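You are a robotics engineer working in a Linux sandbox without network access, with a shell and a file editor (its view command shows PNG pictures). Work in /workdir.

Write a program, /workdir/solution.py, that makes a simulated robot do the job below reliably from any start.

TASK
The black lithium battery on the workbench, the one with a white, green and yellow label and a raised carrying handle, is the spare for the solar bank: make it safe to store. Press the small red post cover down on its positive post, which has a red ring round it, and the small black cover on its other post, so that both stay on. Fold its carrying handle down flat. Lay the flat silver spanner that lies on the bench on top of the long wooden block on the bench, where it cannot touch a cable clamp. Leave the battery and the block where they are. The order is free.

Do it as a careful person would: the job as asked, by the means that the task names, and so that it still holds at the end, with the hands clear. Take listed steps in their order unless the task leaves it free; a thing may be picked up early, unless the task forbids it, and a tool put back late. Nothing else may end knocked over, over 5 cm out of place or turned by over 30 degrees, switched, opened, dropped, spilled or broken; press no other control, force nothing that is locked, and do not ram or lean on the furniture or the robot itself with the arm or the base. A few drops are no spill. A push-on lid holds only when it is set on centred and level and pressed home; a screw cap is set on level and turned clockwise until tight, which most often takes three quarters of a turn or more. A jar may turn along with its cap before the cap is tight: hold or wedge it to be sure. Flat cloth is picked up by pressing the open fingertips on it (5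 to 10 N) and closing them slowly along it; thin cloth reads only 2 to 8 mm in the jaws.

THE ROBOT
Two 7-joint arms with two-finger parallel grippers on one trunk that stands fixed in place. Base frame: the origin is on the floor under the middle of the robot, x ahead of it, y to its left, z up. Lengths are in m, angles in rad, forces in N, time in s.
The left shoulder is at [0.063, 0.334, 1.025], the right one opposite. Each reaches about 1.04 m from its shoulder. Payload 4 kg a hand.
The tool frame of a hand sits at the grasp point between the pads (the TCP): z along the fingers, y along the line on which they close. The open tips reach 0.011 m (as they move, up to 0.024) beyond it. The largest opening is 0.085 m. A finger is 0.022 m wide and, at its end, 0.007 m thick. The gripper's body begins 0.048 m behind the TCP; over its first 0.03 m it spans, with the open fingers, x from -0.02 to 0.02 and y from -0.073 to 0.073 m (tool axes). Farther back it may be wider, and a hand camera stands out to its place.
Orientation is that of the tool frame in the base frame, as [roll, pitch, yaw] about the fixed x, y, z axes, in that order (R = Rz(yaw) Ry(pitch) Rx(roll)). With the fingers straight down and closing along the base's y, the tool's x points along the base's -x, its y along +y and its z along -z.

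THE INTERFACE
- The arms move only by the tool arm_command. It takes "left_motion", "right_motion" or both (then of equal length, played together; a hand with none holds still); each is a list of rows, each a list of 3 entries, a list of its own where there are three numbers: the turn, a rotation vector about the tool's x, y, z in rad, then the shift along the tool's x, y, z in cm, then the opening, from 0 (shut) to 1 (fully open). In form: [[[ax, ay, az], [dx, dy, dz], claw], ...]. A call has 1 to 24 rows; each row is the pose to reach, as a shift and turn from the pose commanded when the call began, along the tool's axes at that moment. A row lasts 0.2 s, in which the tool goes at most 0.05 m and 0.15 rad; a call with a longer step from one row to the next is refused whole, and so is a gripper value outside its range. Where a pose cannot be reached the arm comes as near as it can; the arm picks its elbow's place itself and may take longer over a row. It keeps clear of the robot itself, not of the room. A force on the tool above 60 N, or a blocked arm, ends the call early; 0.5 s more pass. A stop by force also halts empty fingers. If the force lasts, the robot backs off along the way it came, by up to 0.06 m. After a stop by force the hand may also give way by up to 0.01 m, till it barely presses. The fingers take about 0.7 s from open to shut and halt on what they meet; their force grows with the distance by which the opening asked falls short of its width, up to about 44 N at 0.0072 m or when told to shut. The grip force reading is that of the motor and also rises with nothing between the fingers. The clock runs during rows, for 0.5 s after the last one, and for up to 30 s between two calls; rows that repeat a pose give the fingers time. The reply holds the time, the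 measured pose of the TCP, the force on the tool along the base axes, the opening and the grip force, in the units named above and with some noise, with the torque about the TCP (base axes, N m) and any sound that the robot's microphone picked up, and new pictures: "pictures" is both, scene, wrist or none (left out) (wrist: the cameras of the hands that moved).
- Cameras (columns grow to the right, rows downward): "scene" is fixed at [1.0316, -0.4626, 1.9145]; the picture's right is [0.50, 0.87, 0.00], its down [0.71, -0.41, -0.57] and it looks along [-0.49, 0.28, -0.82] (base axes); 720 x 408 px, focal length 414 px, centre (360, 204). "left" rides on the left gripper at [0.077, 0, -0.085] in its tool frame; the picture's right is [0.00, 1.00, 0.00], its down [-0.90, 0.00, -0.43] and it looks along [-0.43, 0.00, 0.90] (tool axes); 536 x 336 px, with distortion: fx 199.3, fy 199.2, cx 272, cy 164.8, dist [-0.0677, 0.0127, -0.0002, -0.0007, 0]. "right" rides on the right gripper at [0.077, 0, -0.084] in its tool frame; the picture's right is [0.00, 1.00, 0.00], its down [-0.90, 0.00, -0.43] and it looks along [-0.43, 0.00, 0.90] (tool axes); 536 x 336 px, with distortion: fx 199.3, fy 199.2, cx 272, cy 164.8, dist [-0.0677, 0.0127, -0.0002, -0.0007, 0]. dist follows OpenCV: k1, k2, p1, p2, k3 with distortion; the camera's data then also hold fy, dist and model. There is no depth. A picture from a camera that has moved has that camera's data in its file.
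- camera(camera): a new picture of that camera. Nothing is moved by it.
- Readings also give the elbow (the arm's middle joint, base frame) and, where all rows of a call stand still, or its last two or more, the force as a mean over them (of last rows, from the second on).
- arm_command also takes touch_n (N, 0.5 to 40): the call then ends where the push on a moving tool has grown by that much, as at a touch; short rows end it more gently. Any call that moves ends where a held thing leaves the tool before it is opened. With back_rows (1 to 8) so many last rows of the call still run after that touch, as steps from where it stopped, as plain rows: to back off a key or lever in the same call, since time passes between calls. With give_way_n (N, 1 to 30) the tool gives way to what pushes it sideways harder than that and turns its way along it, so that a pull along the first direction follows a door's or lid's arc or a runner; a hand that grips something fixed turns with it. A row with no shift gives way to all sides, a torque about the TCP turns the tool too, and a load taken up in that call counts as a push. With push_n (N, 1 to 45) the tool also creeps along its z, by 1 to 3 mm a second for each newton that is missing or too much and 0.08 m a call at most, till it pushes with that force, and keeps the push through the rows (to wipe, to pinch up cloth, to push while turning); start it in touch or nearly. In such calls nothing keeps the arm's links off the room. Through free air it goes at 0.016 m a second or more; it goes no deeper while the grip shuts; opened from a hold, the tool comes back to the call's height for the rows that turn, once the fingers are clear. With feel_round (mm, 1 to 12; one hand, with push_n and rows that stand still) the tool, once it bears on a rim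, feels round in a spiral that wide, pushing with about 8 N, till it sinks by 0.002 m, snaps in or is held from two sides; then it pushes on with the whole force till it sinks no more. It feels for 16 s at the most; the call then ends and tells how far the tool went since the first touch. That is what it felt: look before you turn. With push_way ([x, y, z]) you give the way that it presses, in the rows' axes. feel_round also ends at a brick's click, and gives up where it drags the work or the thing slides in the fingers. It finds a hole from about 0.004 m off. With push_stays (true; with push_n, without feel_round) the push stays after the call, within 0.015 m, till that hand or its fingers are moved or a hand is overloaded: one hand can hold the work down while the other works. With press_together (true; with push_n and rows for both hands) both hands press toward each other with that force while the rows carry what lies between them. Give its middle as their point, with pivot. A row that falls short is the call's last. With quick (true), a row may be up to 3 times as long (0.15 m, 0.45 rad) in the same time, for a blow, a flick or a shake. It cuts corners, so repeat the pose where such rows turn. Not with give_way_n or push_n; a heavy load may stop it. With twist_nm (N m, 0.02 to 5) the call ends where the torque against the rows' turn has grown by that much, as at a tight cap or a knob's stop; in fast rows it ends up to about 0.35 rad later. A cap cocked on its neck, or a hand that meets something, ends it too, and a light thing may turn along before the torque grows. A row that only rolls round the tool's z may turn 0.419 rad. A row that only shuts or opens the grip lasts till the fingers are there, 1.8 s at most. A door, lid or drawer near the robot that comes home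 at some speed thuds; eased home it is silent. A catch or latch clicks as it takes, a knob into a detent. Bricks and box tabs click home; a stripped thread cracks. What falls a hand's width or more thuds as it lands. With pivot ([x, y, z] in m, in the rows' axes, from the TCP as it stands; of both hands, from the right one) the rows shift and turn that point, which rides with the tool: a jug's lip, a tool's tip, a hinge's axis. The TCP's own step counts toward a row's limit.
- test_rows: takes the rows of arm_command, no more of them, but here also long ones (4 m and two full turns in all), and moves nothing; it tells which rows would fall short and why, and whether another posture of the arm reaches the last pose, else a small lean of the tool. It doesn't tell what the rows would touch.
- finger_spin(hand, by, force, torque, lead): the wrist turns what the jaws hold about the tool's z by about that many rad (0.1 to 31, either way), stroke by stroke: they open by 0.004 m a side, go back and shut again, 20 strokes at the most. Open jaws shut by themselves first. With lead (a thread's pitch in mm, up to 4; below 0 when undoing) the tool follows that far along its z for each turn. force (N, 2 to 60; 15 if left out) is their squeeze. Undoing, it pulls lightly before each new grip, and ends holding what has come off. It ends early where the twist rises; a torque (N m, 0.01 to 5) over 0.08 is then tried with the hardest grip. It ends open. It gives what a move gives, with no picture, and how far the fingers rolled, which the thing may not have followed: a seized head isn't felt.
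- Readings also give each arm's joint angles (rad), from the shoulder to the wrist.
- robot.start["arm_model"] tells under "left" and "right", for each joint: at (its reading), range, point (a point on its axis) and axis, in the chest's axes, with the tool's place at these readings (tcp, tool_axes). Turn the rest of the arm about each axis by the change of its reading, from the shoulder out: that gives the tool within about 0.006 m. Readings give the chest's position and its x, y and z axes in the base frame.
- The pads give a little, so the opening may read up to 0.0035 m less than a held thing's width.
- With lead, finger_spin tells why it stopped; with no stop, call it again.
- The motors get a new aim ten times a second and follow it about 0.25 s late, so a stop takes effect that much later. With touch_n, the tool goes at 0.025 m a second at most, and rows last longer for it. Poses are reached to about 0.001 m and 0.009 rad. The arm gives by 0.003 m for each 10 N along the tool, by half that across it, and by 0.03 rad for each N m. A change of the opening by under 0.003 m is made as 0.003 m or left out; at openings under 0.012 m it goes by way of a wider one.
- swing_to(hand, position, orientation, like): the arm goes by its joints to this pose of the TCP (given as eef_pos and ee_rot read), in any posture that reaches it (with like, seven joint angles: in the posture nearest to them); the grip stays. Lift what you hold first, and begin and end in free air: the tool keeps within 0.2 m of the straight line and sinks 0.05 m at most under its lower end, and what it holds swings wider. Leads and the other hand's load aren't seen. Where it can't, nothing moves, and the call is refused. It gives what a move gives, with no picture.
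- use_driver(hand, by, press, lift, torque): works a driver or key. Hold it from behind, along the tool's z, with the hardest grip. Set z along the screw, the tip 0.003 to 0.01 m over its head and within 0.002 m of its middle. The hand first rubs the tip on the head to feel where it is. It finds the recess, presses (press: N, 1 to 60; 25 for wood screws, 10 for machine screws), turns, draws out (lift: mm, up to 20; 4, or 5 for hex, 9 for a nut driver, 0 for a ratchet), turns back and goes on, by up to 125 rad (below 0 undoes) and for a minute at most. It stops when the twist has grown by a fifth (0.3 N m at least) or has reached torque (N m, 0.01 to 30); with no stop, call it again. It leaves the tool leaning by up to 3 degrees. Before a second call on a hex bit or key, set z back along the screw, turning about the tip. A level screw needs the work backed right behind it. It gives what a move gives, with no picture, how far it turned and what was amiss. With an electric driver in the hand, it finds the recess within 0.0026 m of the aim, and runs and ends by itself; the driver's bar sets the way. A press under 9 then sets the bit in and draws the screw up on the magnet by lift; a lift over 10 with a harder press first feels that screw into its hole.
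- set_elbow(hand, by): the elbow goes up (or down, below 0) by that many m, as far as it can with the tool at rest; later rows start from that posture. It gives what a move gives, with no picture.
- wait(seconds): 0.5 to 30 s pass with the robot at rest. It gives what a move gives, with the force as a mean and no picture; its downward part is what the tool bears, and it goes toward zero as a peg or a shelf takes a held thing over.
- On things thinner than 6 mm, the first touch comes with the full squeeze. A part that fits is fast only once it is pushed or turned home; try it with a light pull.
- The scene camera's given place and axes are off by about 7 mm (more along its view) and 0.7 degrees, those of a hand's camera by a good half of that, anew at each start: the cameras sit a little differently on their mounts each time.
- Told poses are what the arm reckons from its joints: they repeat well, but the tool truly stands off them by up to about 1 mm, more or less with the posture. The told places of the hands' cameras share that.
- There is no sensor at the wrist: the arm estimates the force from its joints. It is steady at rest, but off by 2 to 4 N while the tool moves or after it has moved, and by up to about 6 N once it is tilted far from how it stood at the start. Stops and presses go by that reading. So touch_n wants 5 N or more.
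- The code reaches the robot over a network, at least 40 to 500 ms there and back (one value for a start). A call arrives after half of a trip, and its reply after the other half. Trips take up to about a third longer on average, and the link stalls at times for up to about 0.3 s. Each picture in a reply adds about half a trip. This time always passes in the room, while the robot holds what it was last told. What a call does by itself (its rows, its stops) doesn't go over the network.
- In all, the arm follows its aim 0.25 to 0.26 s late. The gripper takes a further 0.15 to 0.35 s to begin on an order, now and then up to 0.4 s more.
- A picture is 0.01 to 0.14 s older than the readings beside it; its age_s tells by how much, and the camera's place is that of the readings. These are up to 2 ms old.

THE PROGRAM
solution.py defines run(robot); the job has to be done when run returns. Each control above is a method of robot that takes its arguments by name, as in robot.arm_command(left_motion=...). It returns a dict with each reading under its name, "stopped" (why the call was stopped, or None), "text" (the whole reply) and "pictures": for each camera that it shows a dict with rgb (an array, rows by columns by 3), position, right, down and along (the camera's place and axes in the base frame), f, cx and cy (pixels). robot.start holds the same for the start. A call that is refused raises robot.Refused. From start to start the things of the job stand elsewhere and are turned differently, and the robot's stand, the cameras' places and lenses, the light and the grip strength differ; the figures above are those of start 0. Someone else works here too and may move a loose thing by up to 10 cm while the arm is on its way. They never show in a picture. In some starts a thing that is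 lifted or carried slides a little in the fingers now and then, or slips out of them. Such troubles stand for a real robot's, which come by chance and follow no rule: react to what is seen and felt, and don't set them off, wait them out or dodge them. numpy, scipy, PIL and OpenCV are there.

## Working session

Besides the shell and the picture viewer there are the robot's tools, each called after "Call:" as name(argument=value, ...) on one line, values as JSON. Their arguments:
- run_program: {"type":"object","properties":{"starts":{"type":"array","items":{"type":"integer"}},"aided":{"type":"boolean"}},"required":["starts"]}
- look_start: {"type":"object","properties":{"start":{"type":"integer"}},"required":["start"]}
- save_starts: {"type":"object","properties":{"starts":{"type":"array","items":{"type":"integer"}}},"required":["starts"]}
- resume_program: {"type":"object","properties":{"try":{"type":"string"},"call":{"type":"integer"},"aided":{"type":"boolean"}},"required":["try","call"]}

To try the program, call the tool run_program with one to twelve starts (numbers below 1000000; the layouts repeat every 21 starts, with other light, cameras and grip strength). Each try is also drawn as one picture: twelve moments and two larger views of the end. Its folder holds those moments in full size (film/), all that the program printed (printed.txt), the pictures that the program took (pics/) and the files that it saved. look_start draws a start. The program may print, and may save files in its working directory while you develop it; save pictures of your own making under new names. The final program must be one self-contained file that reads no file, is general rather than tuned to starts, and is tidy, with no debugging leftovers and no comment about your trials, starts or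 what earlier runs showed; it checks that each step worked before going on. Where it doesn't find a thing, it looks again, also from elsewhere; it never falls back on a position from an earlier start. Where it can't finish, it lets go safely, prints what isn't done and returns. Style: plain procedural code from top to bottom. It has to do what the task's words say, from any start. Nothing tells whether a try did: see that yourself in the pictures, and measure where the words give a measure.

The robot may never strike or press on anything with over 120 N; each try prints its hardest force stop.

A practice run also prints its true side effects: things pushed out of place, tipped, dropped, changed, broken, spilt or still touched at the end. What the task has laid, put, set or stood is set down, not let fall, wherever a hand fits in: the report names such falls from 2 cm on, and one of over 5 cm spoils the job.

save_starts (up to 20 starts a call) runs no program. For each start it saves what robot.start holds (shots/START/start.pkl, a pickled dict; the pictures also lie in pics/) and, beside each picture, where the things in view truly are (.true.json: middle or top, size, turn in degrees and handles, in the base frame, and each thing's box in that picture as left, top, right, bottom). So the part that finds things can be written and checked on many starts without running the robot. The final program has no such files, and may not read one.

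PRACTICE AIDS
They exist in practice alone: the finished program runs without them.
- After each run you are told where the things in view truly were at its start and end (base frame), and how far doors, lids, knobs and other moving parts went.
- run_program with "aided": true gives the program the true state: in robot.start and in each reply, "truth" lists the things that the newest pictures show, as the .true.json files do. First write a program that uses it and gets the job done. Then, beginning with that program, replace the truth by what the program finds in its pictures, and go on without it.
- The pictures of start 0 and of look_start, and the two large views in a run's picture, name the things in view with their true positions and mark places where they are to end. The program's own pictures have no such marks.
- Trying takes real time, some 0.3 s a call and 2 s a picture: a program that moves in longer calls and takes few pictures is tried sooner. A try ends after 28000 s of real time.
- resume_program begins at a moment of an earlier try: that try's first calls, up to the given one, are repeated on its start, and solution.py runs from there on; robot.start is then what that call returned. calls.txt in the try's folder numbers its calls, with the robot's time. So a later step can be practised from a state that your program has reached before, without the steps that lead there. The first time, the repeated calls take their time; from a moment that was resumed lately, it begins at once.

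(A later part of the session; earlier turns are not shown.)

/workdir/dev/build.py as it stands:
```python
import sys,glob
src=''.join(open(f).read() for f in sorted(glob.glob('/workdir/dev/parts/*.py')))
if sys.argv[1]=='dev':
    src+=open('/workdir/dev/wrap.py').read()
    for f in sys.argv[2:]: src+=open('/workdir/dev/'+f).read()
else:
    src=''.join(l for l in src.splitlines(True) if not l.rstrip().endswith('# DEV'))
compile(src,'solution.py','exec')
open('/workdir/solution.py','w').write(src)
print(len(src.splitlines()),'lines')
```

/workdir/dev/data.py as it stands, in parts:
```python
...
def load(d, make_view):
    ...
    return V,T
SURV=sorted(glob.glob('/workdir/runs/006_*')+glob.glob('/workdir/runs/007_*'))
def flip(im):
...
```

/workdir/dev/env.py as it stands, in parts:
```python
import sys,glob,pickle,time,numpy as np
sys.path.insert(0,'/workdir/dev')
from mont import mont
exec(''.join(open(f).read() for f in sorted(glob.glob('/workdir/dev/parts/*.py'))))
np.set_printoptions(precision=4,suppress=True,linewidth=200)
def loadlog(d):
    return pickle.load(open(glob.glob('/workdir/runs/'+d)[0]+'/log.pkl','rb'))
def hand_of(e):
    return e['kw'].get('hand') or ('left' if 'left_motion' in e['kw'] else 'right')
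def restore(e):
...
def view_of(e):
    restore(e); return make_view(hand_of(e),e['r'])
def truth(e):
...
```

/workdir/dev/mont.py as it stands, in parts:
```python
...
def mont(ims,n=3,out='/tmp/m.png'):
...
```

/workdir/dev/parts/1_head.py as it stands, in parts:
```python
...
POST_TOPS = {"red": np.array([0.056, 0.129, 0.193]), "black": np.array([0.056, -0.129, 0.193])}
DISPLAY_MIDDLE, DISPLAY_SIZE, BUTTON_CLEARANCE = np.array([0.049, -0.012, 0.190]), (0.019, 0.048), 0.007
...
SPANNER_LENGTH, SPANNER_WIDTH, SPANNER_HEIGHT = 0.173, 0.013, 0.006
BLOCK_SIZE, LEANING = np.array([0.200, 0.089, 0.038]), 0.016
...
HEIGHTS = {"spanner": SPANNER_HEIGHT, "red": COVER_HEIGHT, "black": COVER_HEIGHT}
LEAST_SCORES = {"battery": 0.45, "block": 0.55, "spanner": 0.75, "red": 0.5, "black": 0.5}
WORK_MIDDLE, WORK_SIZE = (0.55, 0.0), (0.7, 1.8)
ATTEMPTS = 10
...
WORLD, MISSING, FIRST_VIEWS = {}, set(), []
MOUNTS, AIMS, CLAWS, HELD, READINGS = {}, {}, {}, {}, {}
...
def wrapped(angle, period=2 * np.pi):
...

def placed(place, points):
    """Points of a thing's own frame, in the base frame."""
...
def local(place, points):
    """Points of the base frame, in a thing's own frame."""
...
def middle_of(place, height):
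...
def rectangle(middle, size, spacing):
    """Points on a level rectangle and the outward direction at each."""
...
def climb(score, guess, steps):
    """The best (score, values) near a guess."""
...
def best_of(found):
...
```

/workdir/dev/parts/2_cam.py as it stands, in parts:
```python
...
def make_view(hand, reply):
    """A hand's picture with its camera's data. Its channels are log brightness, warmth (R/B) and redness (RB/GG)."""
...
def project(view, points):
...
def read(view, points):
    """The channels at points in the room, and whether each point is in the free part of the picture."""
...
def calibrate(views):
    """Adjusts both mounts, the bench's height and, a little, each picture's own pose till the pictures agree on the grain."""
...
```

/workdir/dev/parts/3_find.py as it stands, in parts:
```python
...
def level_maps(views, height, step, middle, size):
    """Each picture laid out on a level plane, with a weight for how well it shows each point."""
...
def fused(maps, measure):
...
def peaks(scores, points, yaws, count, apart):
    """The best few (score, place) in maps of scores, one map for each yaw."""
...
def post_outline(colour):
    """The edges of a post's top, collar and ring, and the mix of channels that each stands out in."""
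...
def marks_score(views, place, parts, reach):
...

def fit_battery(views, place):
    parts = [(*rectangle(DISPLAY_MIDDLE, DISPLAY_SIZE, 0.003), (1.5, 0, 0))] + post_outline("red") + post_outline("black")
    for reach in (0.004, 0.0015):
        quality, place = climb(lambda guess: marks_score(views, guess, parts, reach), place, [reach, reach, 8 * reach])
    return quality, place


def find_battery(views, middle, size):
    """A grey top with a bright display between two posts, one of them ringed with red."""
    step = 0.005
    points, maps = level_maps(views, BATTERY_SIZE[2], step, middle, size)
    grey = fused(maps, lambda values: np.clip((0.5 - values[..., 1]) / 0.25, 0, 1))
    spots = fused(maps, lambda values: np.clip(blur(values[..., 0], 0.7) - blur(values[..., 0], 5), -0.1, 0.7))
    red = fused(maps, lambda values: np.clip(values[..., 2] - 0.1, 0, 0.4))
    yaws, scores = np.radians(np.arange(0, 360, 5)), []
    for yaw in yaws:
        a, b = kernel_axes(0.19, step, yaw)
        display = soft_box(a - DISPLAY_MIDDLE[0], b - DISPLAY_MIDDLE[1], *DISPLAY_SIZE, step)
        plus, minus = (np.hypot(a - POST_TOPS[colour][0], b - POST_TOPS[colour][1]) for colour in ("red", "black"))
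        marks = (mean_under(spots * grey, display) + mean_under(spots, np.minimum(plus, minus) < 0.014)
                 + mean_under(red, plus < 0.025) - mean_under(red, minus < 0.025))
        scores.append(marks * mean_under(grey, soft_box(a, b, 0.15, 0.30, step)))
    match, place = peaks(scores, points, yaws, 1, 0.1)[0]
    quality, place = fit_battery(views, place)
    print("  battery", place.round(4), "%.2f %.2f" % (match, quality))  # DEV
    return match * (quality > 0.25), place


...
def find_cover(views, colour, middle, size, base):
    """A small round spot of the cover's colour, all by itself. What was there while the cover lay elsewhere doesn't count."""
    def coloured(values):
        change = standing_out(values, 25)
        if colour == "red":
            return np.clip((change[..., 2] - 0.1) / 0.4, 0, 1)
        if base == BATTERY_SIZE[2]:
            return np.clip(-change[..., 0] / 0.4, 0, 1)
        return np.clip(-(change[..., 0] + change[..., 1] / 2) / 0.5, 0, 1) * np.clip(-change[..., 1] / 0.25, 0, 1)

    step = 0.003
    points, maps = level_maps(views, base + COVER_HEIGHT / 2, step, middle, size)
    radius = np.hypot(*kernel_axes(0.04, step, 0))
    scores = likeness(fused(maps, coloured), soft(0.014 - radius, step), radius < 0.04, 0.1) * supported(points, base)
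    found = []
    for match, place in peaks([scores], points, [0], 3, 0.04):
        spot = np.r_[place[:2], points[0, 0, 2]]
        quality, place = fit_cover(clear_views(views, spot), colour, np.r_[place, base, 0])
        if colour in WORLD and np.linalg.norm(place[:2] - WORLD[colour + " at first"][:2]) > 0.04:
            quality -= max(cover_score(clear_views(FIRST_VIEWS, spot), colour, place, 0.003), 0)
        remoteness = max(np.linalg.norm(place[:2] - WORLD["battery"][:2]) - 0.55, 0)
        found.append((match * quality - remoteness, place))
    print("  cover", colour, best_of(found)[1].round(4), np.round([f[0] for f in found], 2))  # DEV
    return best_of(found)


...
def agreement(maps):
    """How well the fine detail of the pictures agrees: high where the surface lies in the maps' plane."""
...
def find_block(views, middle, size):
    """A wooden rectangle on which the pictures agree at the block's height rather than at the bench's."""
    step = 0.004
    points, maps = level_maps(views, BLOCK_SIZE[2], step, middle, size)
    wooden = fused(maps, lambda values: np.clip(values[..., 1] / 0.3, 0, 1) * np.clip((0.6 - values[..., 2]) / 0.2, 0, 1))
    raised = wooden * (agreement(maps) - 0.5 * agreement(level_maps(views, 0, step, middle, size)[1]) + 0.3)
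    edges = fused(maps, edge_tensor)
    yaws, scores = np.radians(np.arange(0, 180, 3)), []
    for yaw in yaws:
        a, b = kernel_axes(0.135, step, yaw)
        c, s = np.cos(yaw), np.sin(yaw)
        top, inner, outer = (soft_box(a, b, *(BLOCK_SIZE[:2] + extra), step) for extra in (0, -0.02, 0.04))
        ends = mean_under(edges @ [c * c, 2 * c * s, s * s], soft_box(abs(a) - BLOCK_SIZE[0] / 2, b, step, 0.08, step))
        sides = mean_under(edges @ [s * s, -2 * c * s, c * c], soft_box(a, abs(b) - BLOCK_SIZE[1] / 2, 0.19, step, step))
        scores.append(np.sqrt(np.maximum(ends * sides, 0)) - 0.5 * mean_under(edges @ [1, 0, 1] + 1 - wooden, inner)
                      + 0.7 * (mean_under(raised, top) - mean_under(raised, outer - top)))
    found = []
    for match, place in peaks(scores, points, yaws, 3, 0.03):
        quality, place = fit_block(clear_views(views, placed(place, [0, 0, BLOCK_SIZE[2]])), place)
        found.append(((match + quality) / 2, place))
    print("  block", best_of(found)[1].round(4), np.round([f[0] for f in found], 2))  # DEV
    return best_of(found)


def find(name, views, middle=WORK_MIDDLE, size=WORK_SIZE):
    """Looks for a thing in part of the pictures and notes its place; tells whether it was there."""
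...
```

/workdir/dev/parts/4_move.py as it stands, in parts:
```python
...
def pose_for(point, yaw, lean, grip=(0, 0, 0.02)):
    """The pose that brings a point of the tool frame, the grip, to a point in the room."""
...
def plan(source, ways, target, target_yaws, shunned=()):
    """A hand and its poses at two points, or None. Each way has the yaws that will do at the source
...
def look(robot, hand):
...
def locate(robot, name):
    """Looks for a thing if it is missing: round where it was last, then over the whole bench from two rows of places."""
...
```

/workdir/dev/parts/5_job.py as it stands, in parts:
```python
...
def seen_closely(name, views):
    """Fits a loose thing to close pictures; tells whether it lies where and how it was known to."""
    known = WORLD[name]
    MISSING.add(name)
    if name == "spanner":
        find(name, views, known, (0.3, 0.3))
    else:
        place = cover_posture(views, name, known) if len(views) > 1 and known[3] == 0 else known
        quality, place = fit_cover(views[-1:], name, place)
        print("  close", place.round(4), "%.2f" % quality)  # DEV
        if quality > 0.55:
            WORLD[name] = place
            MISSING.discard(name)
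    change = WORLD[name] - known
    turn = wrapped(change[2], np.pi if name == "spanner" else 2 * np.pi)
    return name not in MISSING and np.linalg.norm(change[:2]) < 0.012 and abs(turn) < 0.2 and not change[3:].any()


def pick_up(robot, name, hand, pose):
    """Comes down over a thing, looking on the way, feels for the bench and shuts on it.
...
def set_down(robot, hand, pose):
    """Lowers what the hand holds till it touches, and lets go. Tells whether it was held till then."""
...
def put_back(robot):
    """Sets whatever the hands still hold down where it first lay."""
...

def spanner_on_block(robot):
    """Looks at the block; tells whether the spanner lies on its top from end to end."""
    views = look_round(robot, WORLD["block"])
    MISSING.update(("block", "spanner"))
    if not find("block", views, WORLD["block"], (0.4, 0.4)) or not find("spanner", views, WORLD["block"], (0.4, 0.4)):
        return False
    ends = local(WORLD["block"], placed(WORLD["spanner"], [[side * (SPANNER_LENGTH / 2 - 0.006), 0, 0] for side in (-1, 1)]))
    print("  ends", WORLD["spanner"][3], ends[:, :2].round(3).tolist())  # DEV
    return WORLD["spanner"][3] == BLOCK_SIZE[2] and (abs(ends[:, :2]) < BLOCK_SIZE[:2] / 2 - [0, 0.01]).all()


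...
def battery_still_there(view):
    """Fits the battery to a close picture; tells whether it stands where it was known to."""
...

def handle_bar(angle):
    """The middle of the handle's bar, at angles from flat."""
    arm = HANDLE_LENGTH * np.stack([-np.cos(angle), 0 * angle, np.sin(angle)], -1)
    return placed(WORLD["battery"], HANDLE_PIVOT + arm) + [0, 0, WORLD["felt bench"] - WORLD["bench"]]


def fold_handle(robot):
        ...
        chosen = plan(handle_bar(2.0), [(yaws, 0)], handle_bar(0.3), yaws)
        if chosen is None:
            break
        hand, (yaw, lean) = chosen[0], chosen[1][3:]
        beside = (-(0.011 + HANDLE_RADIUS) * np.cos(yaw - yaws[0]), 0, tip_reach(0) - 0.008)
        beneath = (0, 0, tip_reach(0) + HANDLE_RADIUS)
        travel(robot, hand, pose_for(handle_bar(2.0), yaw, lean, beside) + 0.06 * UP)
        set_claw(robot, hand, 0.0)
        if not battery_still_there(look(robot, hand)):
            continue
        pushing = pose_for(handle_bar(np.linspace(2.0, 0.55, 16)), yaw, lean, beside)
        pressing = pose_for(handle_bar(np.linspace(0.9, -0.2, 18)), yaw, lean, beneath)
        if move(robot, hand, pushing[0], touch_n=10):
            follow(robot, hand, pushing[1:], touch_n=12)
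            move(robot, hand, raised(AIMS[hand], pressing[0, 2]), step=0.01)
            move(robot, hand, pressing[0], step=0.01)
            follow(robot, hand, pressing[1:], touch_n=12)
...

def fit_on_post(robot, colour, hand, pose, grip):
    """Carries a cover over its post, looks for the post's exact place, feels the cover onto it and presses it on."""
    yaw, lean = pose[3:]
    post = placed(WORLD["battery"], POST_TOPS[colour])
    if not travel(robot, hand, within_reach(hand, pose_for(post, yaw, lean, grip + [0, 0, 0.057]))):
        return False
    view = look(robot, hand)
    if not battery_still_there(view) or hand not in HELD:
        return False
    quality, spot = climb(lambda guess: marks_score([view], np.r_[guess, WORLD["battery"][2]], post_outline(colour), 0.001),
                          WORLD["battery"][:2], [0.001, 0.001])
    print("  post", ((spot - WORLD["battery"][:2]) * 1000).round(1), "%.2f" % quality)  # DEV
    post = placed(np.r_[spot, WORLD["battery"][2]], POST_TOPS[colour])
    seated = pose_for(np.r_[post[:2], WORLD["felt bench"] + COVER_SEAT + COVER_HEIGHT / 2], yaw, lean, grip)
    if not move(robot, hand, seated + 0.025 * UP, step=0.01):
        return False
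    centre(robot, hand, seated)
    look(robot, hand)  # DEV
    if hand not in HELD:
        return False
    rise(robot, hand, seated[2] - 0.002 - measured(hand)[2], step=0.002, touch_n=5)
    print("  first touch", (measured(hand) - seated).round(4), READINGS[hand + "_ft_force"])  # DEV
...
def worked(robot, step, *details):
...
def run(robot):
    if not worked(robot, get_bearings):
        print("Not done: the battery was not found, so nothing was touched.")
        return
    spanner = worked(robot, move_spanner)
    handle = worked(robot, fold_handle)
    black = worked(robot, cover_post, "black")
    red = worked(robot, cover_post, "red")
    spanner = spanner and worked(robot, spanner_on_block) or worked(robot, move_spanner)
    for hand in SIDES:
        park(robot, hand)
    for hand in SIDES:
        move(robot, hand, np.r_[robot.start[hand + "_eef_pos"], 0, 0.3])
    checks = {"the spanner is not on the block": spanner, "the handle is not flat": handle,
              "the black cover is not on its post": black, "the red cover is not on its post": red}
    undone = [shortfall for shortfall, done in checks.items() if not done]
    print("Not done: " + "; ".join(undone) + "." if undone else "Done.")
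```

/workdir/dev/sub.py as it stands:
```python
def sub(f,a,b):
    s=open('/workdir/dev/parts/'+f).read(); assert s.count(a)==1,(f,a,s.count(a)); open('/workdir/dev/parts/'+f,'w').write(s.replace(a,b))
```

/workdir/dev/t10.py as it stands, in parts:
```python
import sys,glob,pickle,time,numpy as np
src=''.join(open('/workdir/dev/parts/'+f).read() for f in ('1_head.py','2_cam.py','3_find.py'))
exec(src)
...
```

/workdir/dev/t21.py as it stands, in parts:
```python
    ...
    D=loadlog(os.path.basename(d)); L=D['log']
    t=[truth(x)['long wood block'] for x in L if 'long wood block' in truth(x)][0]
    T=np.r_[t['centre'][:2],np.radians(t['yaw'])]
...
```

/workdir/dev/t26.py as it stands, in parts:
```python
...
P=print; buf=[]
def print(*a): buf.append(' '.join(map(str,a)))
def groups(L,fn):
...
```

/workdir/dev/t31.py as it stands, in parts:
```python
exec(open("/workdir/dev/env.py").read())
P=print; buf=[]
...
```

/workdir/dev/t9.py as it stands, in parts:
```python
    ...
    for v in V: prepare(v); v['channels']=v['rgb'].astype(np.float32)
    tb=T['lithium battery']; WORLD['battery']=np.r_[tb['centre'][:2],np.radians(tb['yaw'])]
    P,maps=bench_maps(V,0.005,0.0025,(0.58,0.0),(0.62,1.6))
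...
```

```bash
cd /workdir && grep -h "battery close" runs/015_*/out.txt runs/014_*/out.txt | awk '{print $NF}' | sort -n | tr '\n' ' '; echo; grep "battery close" runs/015_start42/out.txt; cat > /tmp/a.py <<'E'
exec(open("/workdir/dev/env.py").read())
ims=[]
L=loadlog('015_start42')['log']
for i,e in enumerate(L):
    if e['kw'].get('pictures') and 77<i<97 and e['stack'][3] in('fit_on_post','look_round'):
        v=view_of(e); im=v['rgb'][...,::-1].copy(); im[v['free']==0]//=2
        parts = [(*rectangle(DISPLAY_MIDDLE, DISPLAY_SIZE, 0.003), (1.5, 0, 0))] + post_outline("red") + post_outline("black")
        for p in project(v,placed([.5755,.0113,.079],np.concatenate([p[0] for p in parts]))).round().astype(int):
            if 0<=p[0]<536 and 0<=p[1]<336: im[p[1],p[0]]=(0,255,0)
        cv2.putText(im,str(i),(4,16),0,0.6,(0,255,255),2); ims.append(im)
L=loadlog('015_start48')['log']
for i,e in enumerate(L):
    if e['kw'].get('pictures') and 42<i<54:
        im=e['r']['pictures']['right']['rgb'][...,::-1].copy(); cv2.putText(im,str(i),(4,16),0,0.6,(0,255,255),2); ims.append(im)
mont(ims,3)
E
python3 /tmp/a.py
```

```text
0.32 0.32 0.40 0.47 0.47 0.48 0.49 0.52 0.53 0.53 0.54 0.54 0.54 0.56 0.57 0.57 0.59 0.60 0.60 0.60 0.61 0.61 0.62 0.62 0.62 0.63 0.63 0.64 0.65 0.66 0.66 0.66 0.68 0.72 
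[59]   battery close [-0.6  0.3 -0.3] 0.53
[80]   battery close [ 10.4   4.3 -80.9] 0.32
[147]   battery close [ 0.8  0.4 -9.6] 0.32
[179]   battery close [ 1.2 -0.9 29. ] 0.40
```

View /tmp/m.png

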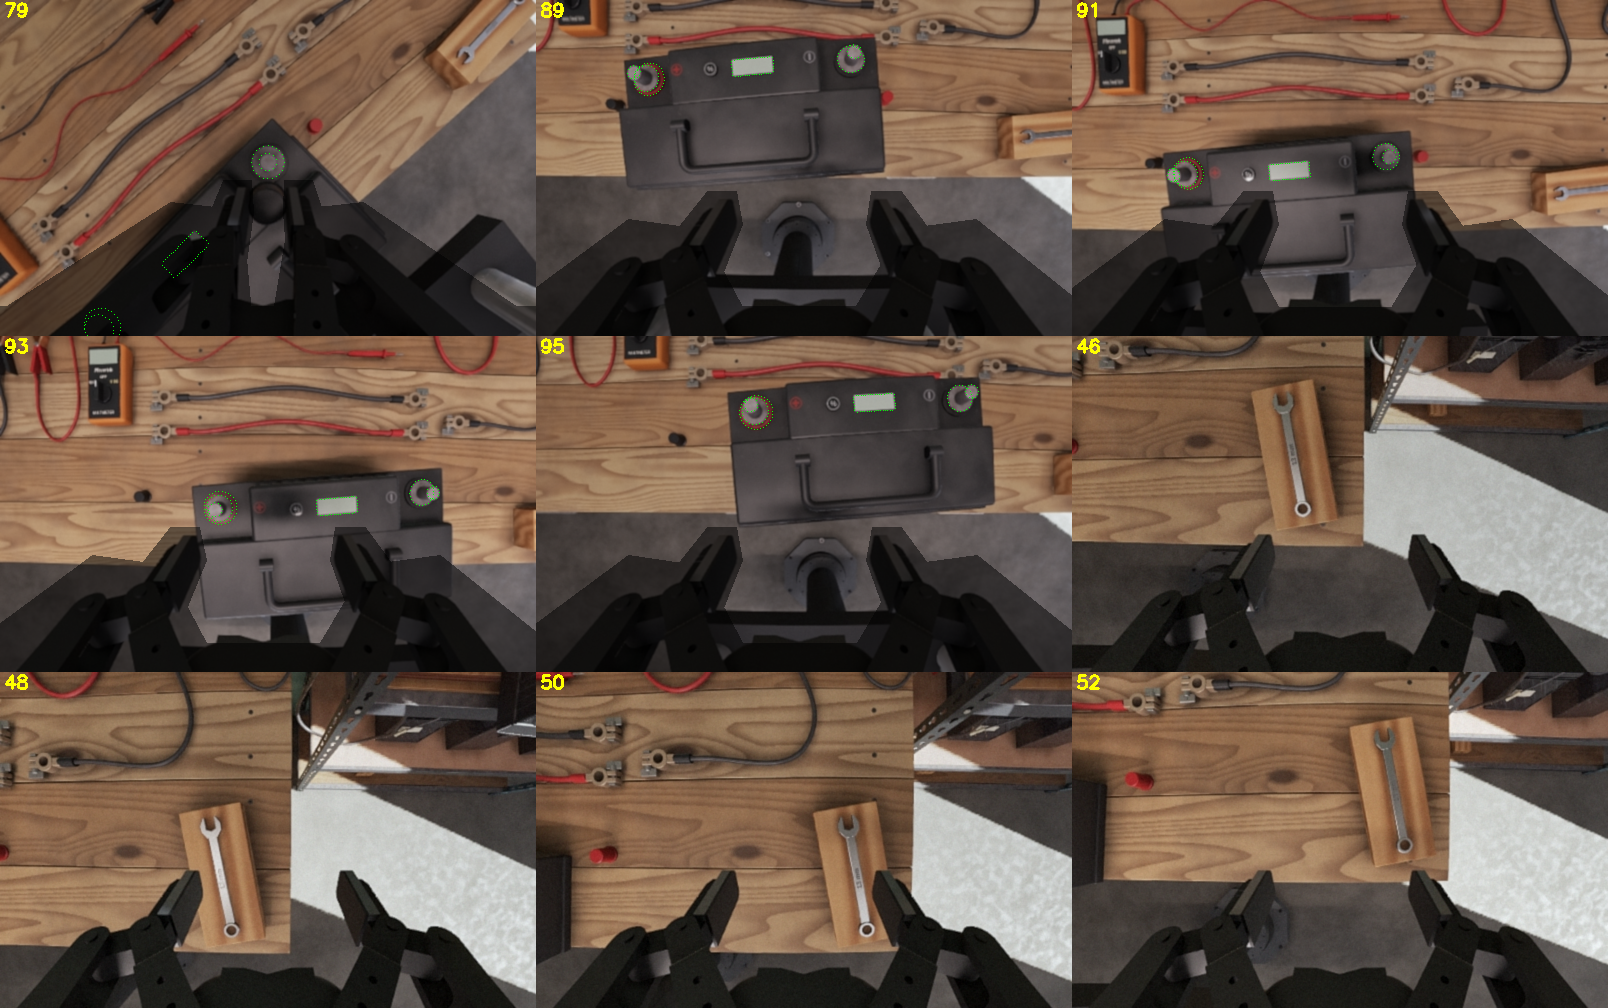

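```bash
cd /workdir && python3 - <<'E'
exec(open('/workdir/dev/sub.py').read())
sub('3_find.py','''def fit_battery(views, place):
    parts = [(*rectangle(DISPLAY_MIDDLE, DISPLAY_SIZE, 0.003), (1.5, 0, 0))] + post_outline("red") + post_outline("black")
    for reach in (0.004, 0.0015):
        quality, place = climb(lambda guess: marks_score(views, guess, parts, reach), place, [reach, reach, 8 * reach])
    return quality, place
''','''def battery_marks():
    return [(*rectangle(DISPLAY_MIDDLE, DISPLAY_SIZE, 0.003), (1.5, 0, 0))] + post_outline("red") + post_outline("black")


def fit_battery(views, place, parts, may_turn):
    free, fixed = np.split(place, [3 if may_turn else 2])
    for reach in (0.004, 0.0012):
        quality, free = climb(lambda guess: marks_score(views, np.r_[guess, fixed], parts, reach),
                              free, [reach, reach, 8 * reach][:len(free)])
    return quality, np.r_[free, fixed]
''')
sub('3_find.py','''    match, place = peaks(scores, points, yaws, 1, 0.1)[0]
    quality, place = fit_battery(views, place)
    print("  battery", place.round(4), "%.2f %.2f" % (match, quality))  # DEV
    return match * (quality > 0.25), place
''','''    found = []
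    for match, place in peaks(scores, points, yaws, 3, 0.03):
        quality, place = fit_battery(views, place, battery_marks(), True)
        print("  battery", place.round(4), "%.2f %.2f" % (match, quality))  # DEV
        found.append((match * quality, place))
    return best_of(found)
''')
sub('3_find.py','''    raised = wooden * (agreement(maps) - 0.5 * agreement(level_maps(views, 0, step, middle, size)[1]) + 0.3)
    edges = fused(maps, edge_tensor)
''','''    edges = fused(maps, edge_tensor)
    if "spanner" in WORLD and WORLD["spanner"][3] == BLOCK_SIZE[2]:
        covered = (abs(local(WORLD["spanner"], points)[..., :2]) < [SPANNER_LENGTH / 2 + step, 0.02]).all(-1)
        wooden[covered], edges[covered] = 1, 0
    raised = wooden * (agreement(maps) - 0.5 * agreement(level_maps(views, 0, step, middle, size)[1]) + 0.3)
''')
sub('3_find.py','''        found.append(((match + quality) / 2, place))
''','''        found.append(((match + quality) / 2, place))
        print("   blk %.2f %.2f" % (match, quality), place.round(3))  # DEV
''')
s=open('dev/parts/5_job.py').read()
a=s.index('def spanner_on_block'); b=s.index('def handle_bar')
s=s[:a]+'''def spanner_on_block():
    """Tells whether the spanner was last seen lying on the block's top from end to end."""
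    ends = local(WORLD["block"], placed(WORLD["spanner"], [[side * (SPANNER_LENGTH / 2 - 0.006), 0, 0] for side in (-1, 1)]))
    print("  ends", WORLD["spanner"][3], ends[:, :2].round(3).tolist())  # DEV
    return WORLD["spanner"][3] == BLOCK_SIZE[2] and (abs(ends[:, :2]) < BLOCK_SIZE[:2] / 2 - [0, 0.01]).all()


def move_spanner(robot, laid):
    """Lays the spanner along the block, till it is seen there after it has been laid."""
    either_way = np.array([0, np.pi])
    MISSING.update(["spanner"] * laid)
    for _ in range(ATTEMPTS):
        if not locate(robot, "spanner") or not locate(robot, "block"):
            return False
        if laid and spanner_on_block():
            return True
        goal = np.r_[WORLD["block"][:2], WORLD["felt bench"] + BLOCK_SIZE[2] + SPANNER_HEIGHT / 2]
        chosen = plan(middle_of(WORLD["spanner"], SPANNER_HEIGHT), [(WORLD["spanner"][2] + either_way, 0)],
                      goal, WORLD["block"][2] + either_way)
        if chosen is None:
            return False
        hand, source, target = chosen
        grip = pick_up(robot, "spanner", hand, source)
        laid = grip is not None and set_down(robot, hand, pose_for(goal, *target[3:], grip))
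        if laid or hand in HELD:
            MISSING.add("block")
        put_back(robot)
    return False


# ---------------------------------------------------------------- the handle

def battery_in(view, parts):
    """The battery's place as parts of it show in a close picture, or None if it isn't where it was known to be."""
    quality, place = fit_battery([view], WORLD["battery"], parts, False)
    print("  battery close", ((place - WORLD["battery"]) * 1000).round(1), "%.2f" % quality)  # DEV
    if quality > 0.2 and np.linalg.norm(place - WORLD["battery"]) < 0.008:
        return place
    MISSING.add("battery")
    return None


'''+s[b:]
open('dev/parts/5_job.py','w').write(s)
sub('5_job.py','if not battery_still_there(look(robot, hand)):','if battery_in(look(robot, hand), battery_marks()) is None:')
sub('5_job.py','''    view = look(robot, hand)
    if not battery_still_there(view) or hand not in HELD:
        return False
    quality, spot = climb(lambda guess: marks_score([view], np.r_[guess, WORLD["battery"][2]], post_outline(colour), 0.001),
                          WORLD["battery"][:2], [0.001, 0.001])
    print("  post", ((spot - WORLD["battery"][:2]) * 1000).round(1), "%.2f" % quality)  # DEV
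    post = placed(np.r_[spot, WORLD["battery"][2]], POST_TOPS[colour])
''','''    place = battery_in(look(robot, hand), post_outline(colour))
    if place is None or hand not in HELD:
        return False
    post = placed(place, POST_TOPS[colour])
''')
sub('5_job.py','spanner = worked(robot, move_spanner)','spanner = worked(robot, move_spanner, False)')
sub('5_job.py','spanner = spanner and worked(robot, spanner_on_block) or worked(robot, move_spanner)','spanner = spanner and worked(robot, move_spanner, True)')
E
cat > dev/t32.py <<'E'
exec(open("/workdir/dev/t26.py").read().split("for pat in")[0])
# block in look_round views after laying; battery close fits
for pat in sys.argv[1:]:
  for d in sorted(glob.glob('/workdir/runs/'+pat)):
    L=loadlog(os.path.basename(d))['log'][:260]
    n=0
    for g in groups(L,'look_round'):
        if len(g)<4: continue
        V=[view_of(L[i]) for i in g]; c=np.mean([v['tcp'] for v in V],0)+[0.03,0,0]
        if np.linalg.norm(c[:2]-WORLD['block'][:2])<0.05 and n<1:
            n+=1; known=WORLD['block'].copy(); buf.clear()
            ok=find('spanner',V,c,(0.5,0.6)); sp=WORLD['spanner'][3]; buf.clear()
            s,p=find_block(V,known,(0.5,0.6))
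            P(d[-11:],g[0],ok,sp,'%.2f'%s,((p-known)*1e3).round(),[b[7:16] for b in buf if 'blk' in b])
        if np.linalg.norm(c[:2]-WORLD['battery'][:2])<0.05:
            buf.clear(); s,p=find_battery(V,WORLD['battery'],(0.5,0.6)); P('  BAT',s,p-WORLD['battery'],buf)
    out=[]
    for i,e in enumerate(L):
        if e['kw'].get('pictures') and e['stack'][3] in ('fold_handle','fit_on_post') and L[i-1]['stack'][2:4]!=['centre','fit_on_post'] and (e['stack'][3]=='fold_handle' or 'travel' in L[i-1]['stack']):
            v=view_of(e); h=hand_of(e)
            parts=battery_marks() if e['stack'][3]=='fold_handle' else post_outline(e['held'].get(h,'red'))
            q,p=fit_battery([v],WORLD['battery'],parts,False)
            out.append('%s %.2f (%.1f %.1f)'%(e['held'].get(h,'h')[:1],q,*((p-WORLD['battery'])[:2]*1e3)))
    P('    ',' | '.join(out))
E
python3 dev/t32.py '015_*' '011_*' 2>&1 | cut -c1-250
```

```text
015_start42 46 True 0.038 0.76 [ 1. -1.  5.] ['0.71 0.81', '0.44 0.73', '0.39 0.61']
  BAT 0.34823428405828 [ 0.0008 -0.0001 -0.001 ] ['  battery [0.4351 0.0013 3.1549] 0.75 0.20', '  battery [0.5757 0.0116 0.0792] 0.70 0.50', '  battery [0.5119 0.0311 3.8792] 0.52 0.03']
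     h 0.47 (-0.5 0.3) | b 0.47 (0.1 -0.7) | b 0.48 (-0.4 -0.2) | r 0.36 (-2.6 0.3)
015_start43 46 True 0.038 0.83 [-0. -1.  1.] ['0.76 0.90', '0.38 0.50', '0.36 0.89']
     h 0.48 (-0.6 -0.4) | b 0.55 (0.4 0.2) | r 0.44 (1.1 -0.1)
015_start44 49 True 0.038 0.84 [ 1. -0. -7.] ['0.82 0.86', '0.47 0.68', '0.43 0.70']
     h 0.46 (-0.2 0.2) | b 0.52 (0.6 -0.2) | r 0.48 (0.1 0.2)
015_start45 47 True 0.038 0.77 [ 1. -1.  3.] ['0.71 0.84', '0.39 0.68', '0.37 0.47']
     h 0.50 (-0.8 0.5) | b 0.54 (0.7 0.5) | r 0.47 (-0.2 -0.7)
015_start46 47 True 0.038 0.85 [ 0. -2. -1.] ['0.82 0.88', '0.43 0.61', '0.39 0.43']
     h 0.43 (0.2 -0.0) | b 0.48 (0.3 0.1) | r 0.41 (1.5 -0.0)
015_start47 46 True 0.038 0.87 [ 1. -0. -2.] ['0.89 0.85', '0.47 0.72', '0.44 0.54']
     h 0.42 (0.3 0.1) | b 0.48 (-0.1 0.1) | r 0.48 (0.9 0.7)
015_start48 46 True 0.038 0.76 [ 0. -2.  3.] ['0.66 0.85', '0.50 0.62', '0.50 0.75']
     
011_start22 72 True 0.038 0.86 [-0. -0. -1.] ['0.78 0.93', '0.37 0.56', '0.33 0.74']
     h 0.48 (-0.3 -0.1) | b 0.55 (-0.3 0.0) | r 0.52 (0.8 -0.3)
011_start23 47 True 0.0 0.80 [ 1. -1.  1.] ['0.71 0.89', '0.46 0.60', '0.44 0.63']
     h 0.40 (-0.0 0.3) | b 0.45 (0.9 -0.7) | r 0.46 (1.4 -0.6)
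011_start30 74 True 0.038 0.81 [ 1. -1. -3.] ['0.76 0.86', '0.42 0.61', '0.42 0.66']
     h 0.48 (0.8 -0.4) | b 0.52 (-0.1 0.5) | r 0.46 (-1.8 -0.5)
011_start33 49 True 0.038 0.82 [-15. -10. -73.] ['0.82 0.82', '0.38 0.58', '0.36 0.68']
     h 0.54 (-0.3 0.3) | b 0.61 (0.5 0.5) | r 0.49 (2.2 -0.7)
011_start38 47 True 0.038 0.72 [ 1. -1.  3.] ['0.64 0.81', '0.36 0.48', '0.35 0.55']
     h 0.53 (0.4 0.1) | b 0.55 (-0.9 0.3) | r 0.41 (-2.3 0.3)
011_start39 47 True 0.038 0.87 [-9.  8. 28.] ['0.87 0.87', '0.47 0.69', '0.37 0.46']
     h 0.47 (0.2 0.5) | b 0.51 (0.2 -0.4) | r 0.49 (0.2 -0.9)
```

```bash
cd /workdir && python3 - <<'E'
exec(open('/workdir/dev/sub.py').read())
sub('1_head.py','"battery": 0.45, "block": 0.55','"battery": 0.2, "block": 0.55')
E
cat > dev/t10.py <<'E'
import sys,glob,pickle,time,numpy as np
src=''.join(open('/workdir/dev/parts/'+f).read() for f in ('1_head.py','2_cam.py','3_find.py'))
exec(src)
SURV=sorted(glob.glob('/workdir/runs/006_*')+glob.glob('/workdir/runs/007_*'))
np.set_printoptions(precision=3,suppress=True,linewidth=200)
P=print
buf=[]
def print(*a): buf.append(' '.join(map(str,a)))
for d in SURV[int(sys.argv[1])::2]:
    WORLD.clear(); MOUNTS.update(left=np.zeros(6),right=np.zeros(6))
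    V=[];T={}
    for e in pickle.load(open(d+'/log.pkl','rb')):
        r=e['r']
        for t in r.get('truth') or []: T.setdefault(t['name'],t)
        for h in (('left','right') if e['tag']=='start' else (e['hand'],)):
            if h in ('left','right') and 'pictures' in r: V.append(make_view(h,r))
    t=time.time(); calibrate(V); s='%s'%(d[-2:])
    for n,tn in (('battery','lithium battery'),('block','long wood block'),('spanner','spanner'),('red','red post cover'),('black','black post cover')):
        buf.clear(); ok=find(n,V)
        if n=='battery': sc=' '.join('%.2f'%np.prod(list(map(float,b.split()[-2:]))) for b in buf)+' y%.3f'%wrapped(WORLD[n][2]-np.radians(T[tn]['yaw']))
        elif n=='block': sc=buf[-1].split(']',1)[1].strip()
        elif n=='spanner': sc='%.2f'%max(map(float,buf[0].split('[')[-1].strip(']').split()))
        else: sc=buf[0].split(']',1)[1].strip()
        s+=' | %s %s'%(np.round((WORLD[n][:2]-T[tn]['centre'][:2])*1000).astype(int) if ok else None, sc)
    P(s.replace('0.','.'),'%.0fs'%(time.time()-t))
E
(python3 dev/t10.py 0 > /tmp/o0 2>&1 & python3 dev/t10.py 1 > /tmp/o1 2>&1; wait); sort /tmp/o0 /tmp/o1
```

```text
21 | [1 1] .31 .03 .02 y.009 | [-1  1] [.71 .52 .38] | [1 0] .90 | [0 1] [1.12 .3  .32] | [0 1] [.99 .15 .38] 14s
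22 | [-1  0] .38 .06 .04 y-.002 | [-1  1] [.78 .51 .46] | [1 0] .89 | [-1  0] [1.11 .29 .34] | [0 0] [ .97  .36 -.37] 14s
23 | [0 0] .29 .02 .02 y.001 | [-1  0] [.75 .48 .38] | [0 0] .87 | [0 0] [1.01 .29 .3 ] | [1 0] [.82 .34 .31] 14s
24 | [-2  1] .34 .03 .02 y.000 | [-2  1] [.66 .46 .45] | [-2  1] .88 | [-1  0] [1.03 .32 .29] | [0 1] [.86 .31 .42] 14s
25 | [-1 -1] .33 .03 .08 y-.000 | [-2  0] [.76 .5  .47] | [-1 -1] .88 | [-1 -1] [1.08 .33 .31] | [ 0 -2] [1.01 .34 .31] 14s
26 | [-1  1] .35 .07 .04 y.001 | [-1  2] [.79 .51 .39] | [2 1] .85 | [0 1] [1.1  .33 .29] | [-1  1] [.99 .37 .25] 14s
27 | [-1  0] .24 .05 .02 y.007 | [0 0] [.67 .46 .52] | [ 2 -1] .89 | [1 0] [1.02 .3  .31] | [1 1] [ .95  .34 -.09] 13s
28 | [-1  0] .38 .09 .08 y-.001 | [-2  1] [.73 .41 .5 ] | [-1  0] .90 | [-1  0] [1.04 .35 .32] | [ 0 -1] [.75 .34 .23] 14s
29 | [-2  0] .28 .04 .07 y.009 | [-1  1] [.73 .42 .43] | [-2  0] .88 | [-1  0] [.95 .3  .32] | [-2  0] [.8  .3  .33] 13s
30 | [ 0 -1] .32 .06 .02 y-.004 | [-1  0] [.72 .51 .53] | [ 1 -1] .80 | [ 0 -1] [.95 .36 .31] | [ 1 -1] [.78 .34 .42] 13s
31 | [-2  1] .32 .04 .04 y-.007 | [-2  1] [.67 .45 .48] | [-1 -1] .89 | [-1  0] [.98 .32 .33] | [-1  0] [.73 .27 .35] 13s
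32 | [-1  0] .30 .02 .02 y.001 | [-1  1] [.66 .41 .42] | [0 0] .89 | [0 1] [1.03 .29 .31] | [0 0] [1.03 .35 .12] 14s
33 | [-1  0] .33 .02 .04 y.006 | [0 1] [.68 .43 .41] | [-2 -1] .89 | [-2  0] [.91 .25 .34] | [-1  0] [.91 .51 .31] 14s
34 | [-1 -1] .34 .03 .03 y.004 | [-1  0] [.68 .38 .44] | [-1  0] .89 | [-1 -1] [1.06 .32 .28] | [ 0 -2] [.9  .25 .36] 14s
35 | [0 1] .34 .02 .06 y.008 | [0 3] [.71 .4  .39] | [1 1] .88 | [0 1] [.97 .35 .31] | [1 1] [.96 .33 .23] 14s
36 | [-1 -1] .34 .08 .03 y-.000 | [-1  2] [.68 .47 .41] | [0 0] .89 | [0 0] [1.02 .29 .3 ] | [ 1 -1] [1.05 .18 .34] 13s
37 | [0 0] .33 .03 .03 y-.001 | [-2  2] [.74 .47 .59] | [0 1] .87 | [0 0] [1.07 .3  .29] | [1 0] [.86 .34 .31] 14s
38 | [ 0 -1] .35 .03 .04 y.001 | [-2  1] [.67 .51 .44] | [-2  0] .86 | [-1  0] [.99 .37 .37] | [ 0 -2] [1.02 .56 .49] 12s
39 | [0 0] .34 .02 .02 y.007 | [ 0 -1] [.71 .45 .56] | [ 0 -1] .88 | [ 0 -1] [1.11 .32 .29] | [1 0] [.99 .36 .2 ] 13s
40 | [0 0] .38 .09 .04 y-.003 | [1 0] [.74 .45 .45] | [1 0] .90 | [1 0] [1.07 .36 .31] | [1 0] [.82 .37 .36] 14s
41 | [-1 -1] .32 .07 .03 y.000 | [-1 -1] [.77 .46 .46] | [ 1 -1] .88 | [ 0 -1] [1.02 .3  .3 ] | [ 0 -1] [.96 .36 .34] 12s
```

```bash
cd /workdir && python3 - <<'E'
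exec(open('/workdir/dev/sub.py').read())
sub('1_head.py','"battery": 0.2,','"battery": 0.17,')
E
cat > dev/sumr.py <<'E'
import sys,glob,re,pickle,os,numpy as np
for d in sorted(glob.glob('/workdir/runs/'+sys.argv[1])):
    O=open(d+'/out.txt').read().split('\n'); s=d.split('start')[1]+':'
    for l in O:
        m=re.match(r'\[(\d+)\]\s+(.*)',l)
        if not m: continue
        n,t=m.groups(); f=[float(x) for x in re.findall(r'-?\d+\.\d*(?:e-?\d+)?',t)]
        if t.startswith('plan'): s+=' P' if 'None' not in t else ' NOPLAN'
        elif t.startswith('close'): s+=' c%d'%(f[-1]*100) if f[-1]<0.75 else ''
        elif t.startswith('battery close'): s+=' B%d'%(f[-1]*100) if f[-1]<0.36 or np.hypot(*f[:2])>3 else ''
        elif t.startswith('touch False'): s+=' NOTOUCH'
        elif t.startswith('grip'): s+='g'
        elif t.startswith('set down'): s+=' down%.0f'%(f[2]*1e3) if 'True True' in t else ' DOWNFAIL'
        elif t.startswith('ends'): s+=' e%.0f'%(max(abs(f[2]),abs(f[4]))*1e3)+('' if f[0]>0.03 else '!')
        elif t.startswith('handle excess'): s+=' h%.1f'%(f[0]*1e3)
        elif t.startswith('first touch'): s+=' t%.0f'%(f[2]*1e3)
        elif t.startswith('felt'): s+=' f%.0f'%(f[2]*1e3)
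        elif t.startswith('top'): s+=' top%.1f'%(f[0]*1e3)
        elif 'left the tool' in t: s+=' SLIP@'+n
        elif t.startswith('TEXT heard'): s+=' <'+t[12:]+'>'
        elif t.startswith('TEXT') and 'since the first' not in t: s+=' [%s %s]'%(n,t[5:35])
        elif t.startswith('STOP') and 'sank' not in t: s+=' [%s %s]'%(n,t[5:90])
        elif t.startswith(('Done','Not done','Trace')): s+=' %s(%s)'%(t,n)
    print(s[:600])
E
python3 dev/sumr.py '015*'; python3 dev/build.py dev
```

```text
42: Pg down1 e1 P h-0.1 Pg B32 down1 Pg B32 t1 <snap> top-0.8 Pg t17 f1 <snap> top-0.9 e1 Done.(208)
43: Pg down-1 e2 P h-1.0 Pg t1 <snap> top-0.3 Pg t4 <snap> top-0.5 e2 Done.(142)
44: Pg SLIP@46 DOWNFAIL Pg down-0 e1 P h-0.8 Pg t1 <snap> top-0.3 Pg t1 <snap> top-0.6 e1 Done.(169)
45: Pg down2 e1 P h0.0 Pg t1 <snap> top-0.3 Pg t17 f1 <snap> top-0.3 e1 Done.(139)
46: Pg down-4 e0 P h-0.3 Pg t1 <snap> top-0.4 Pg t17 f1 <snap> top-0.3 e1 Done.(142)
47: Pg down-1 e0 P h-0.1 Pg t1 <snap> top-0.5 Pg t1 <snap> top-0.3 e0 Done.(140)
48: Pg down-0 Pg down0 Pg down0 Pg down0 Pg down-0 Pg down-0 Pg down0 Pg down0 Pg down-0 Pg down0 P h-0.7 Pg t1 <snap> top-0.5 Pg t18 f4 <snap> top-0.4 Pg down0 Pg down0 Pg down-0 Pg down0 Pg down0 Pg down0 Pg SLIP@1235 Pg down0 Pg down-0 Pg down-0 Not done: the spanner is not on the block.(1416)
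1192 lines
```

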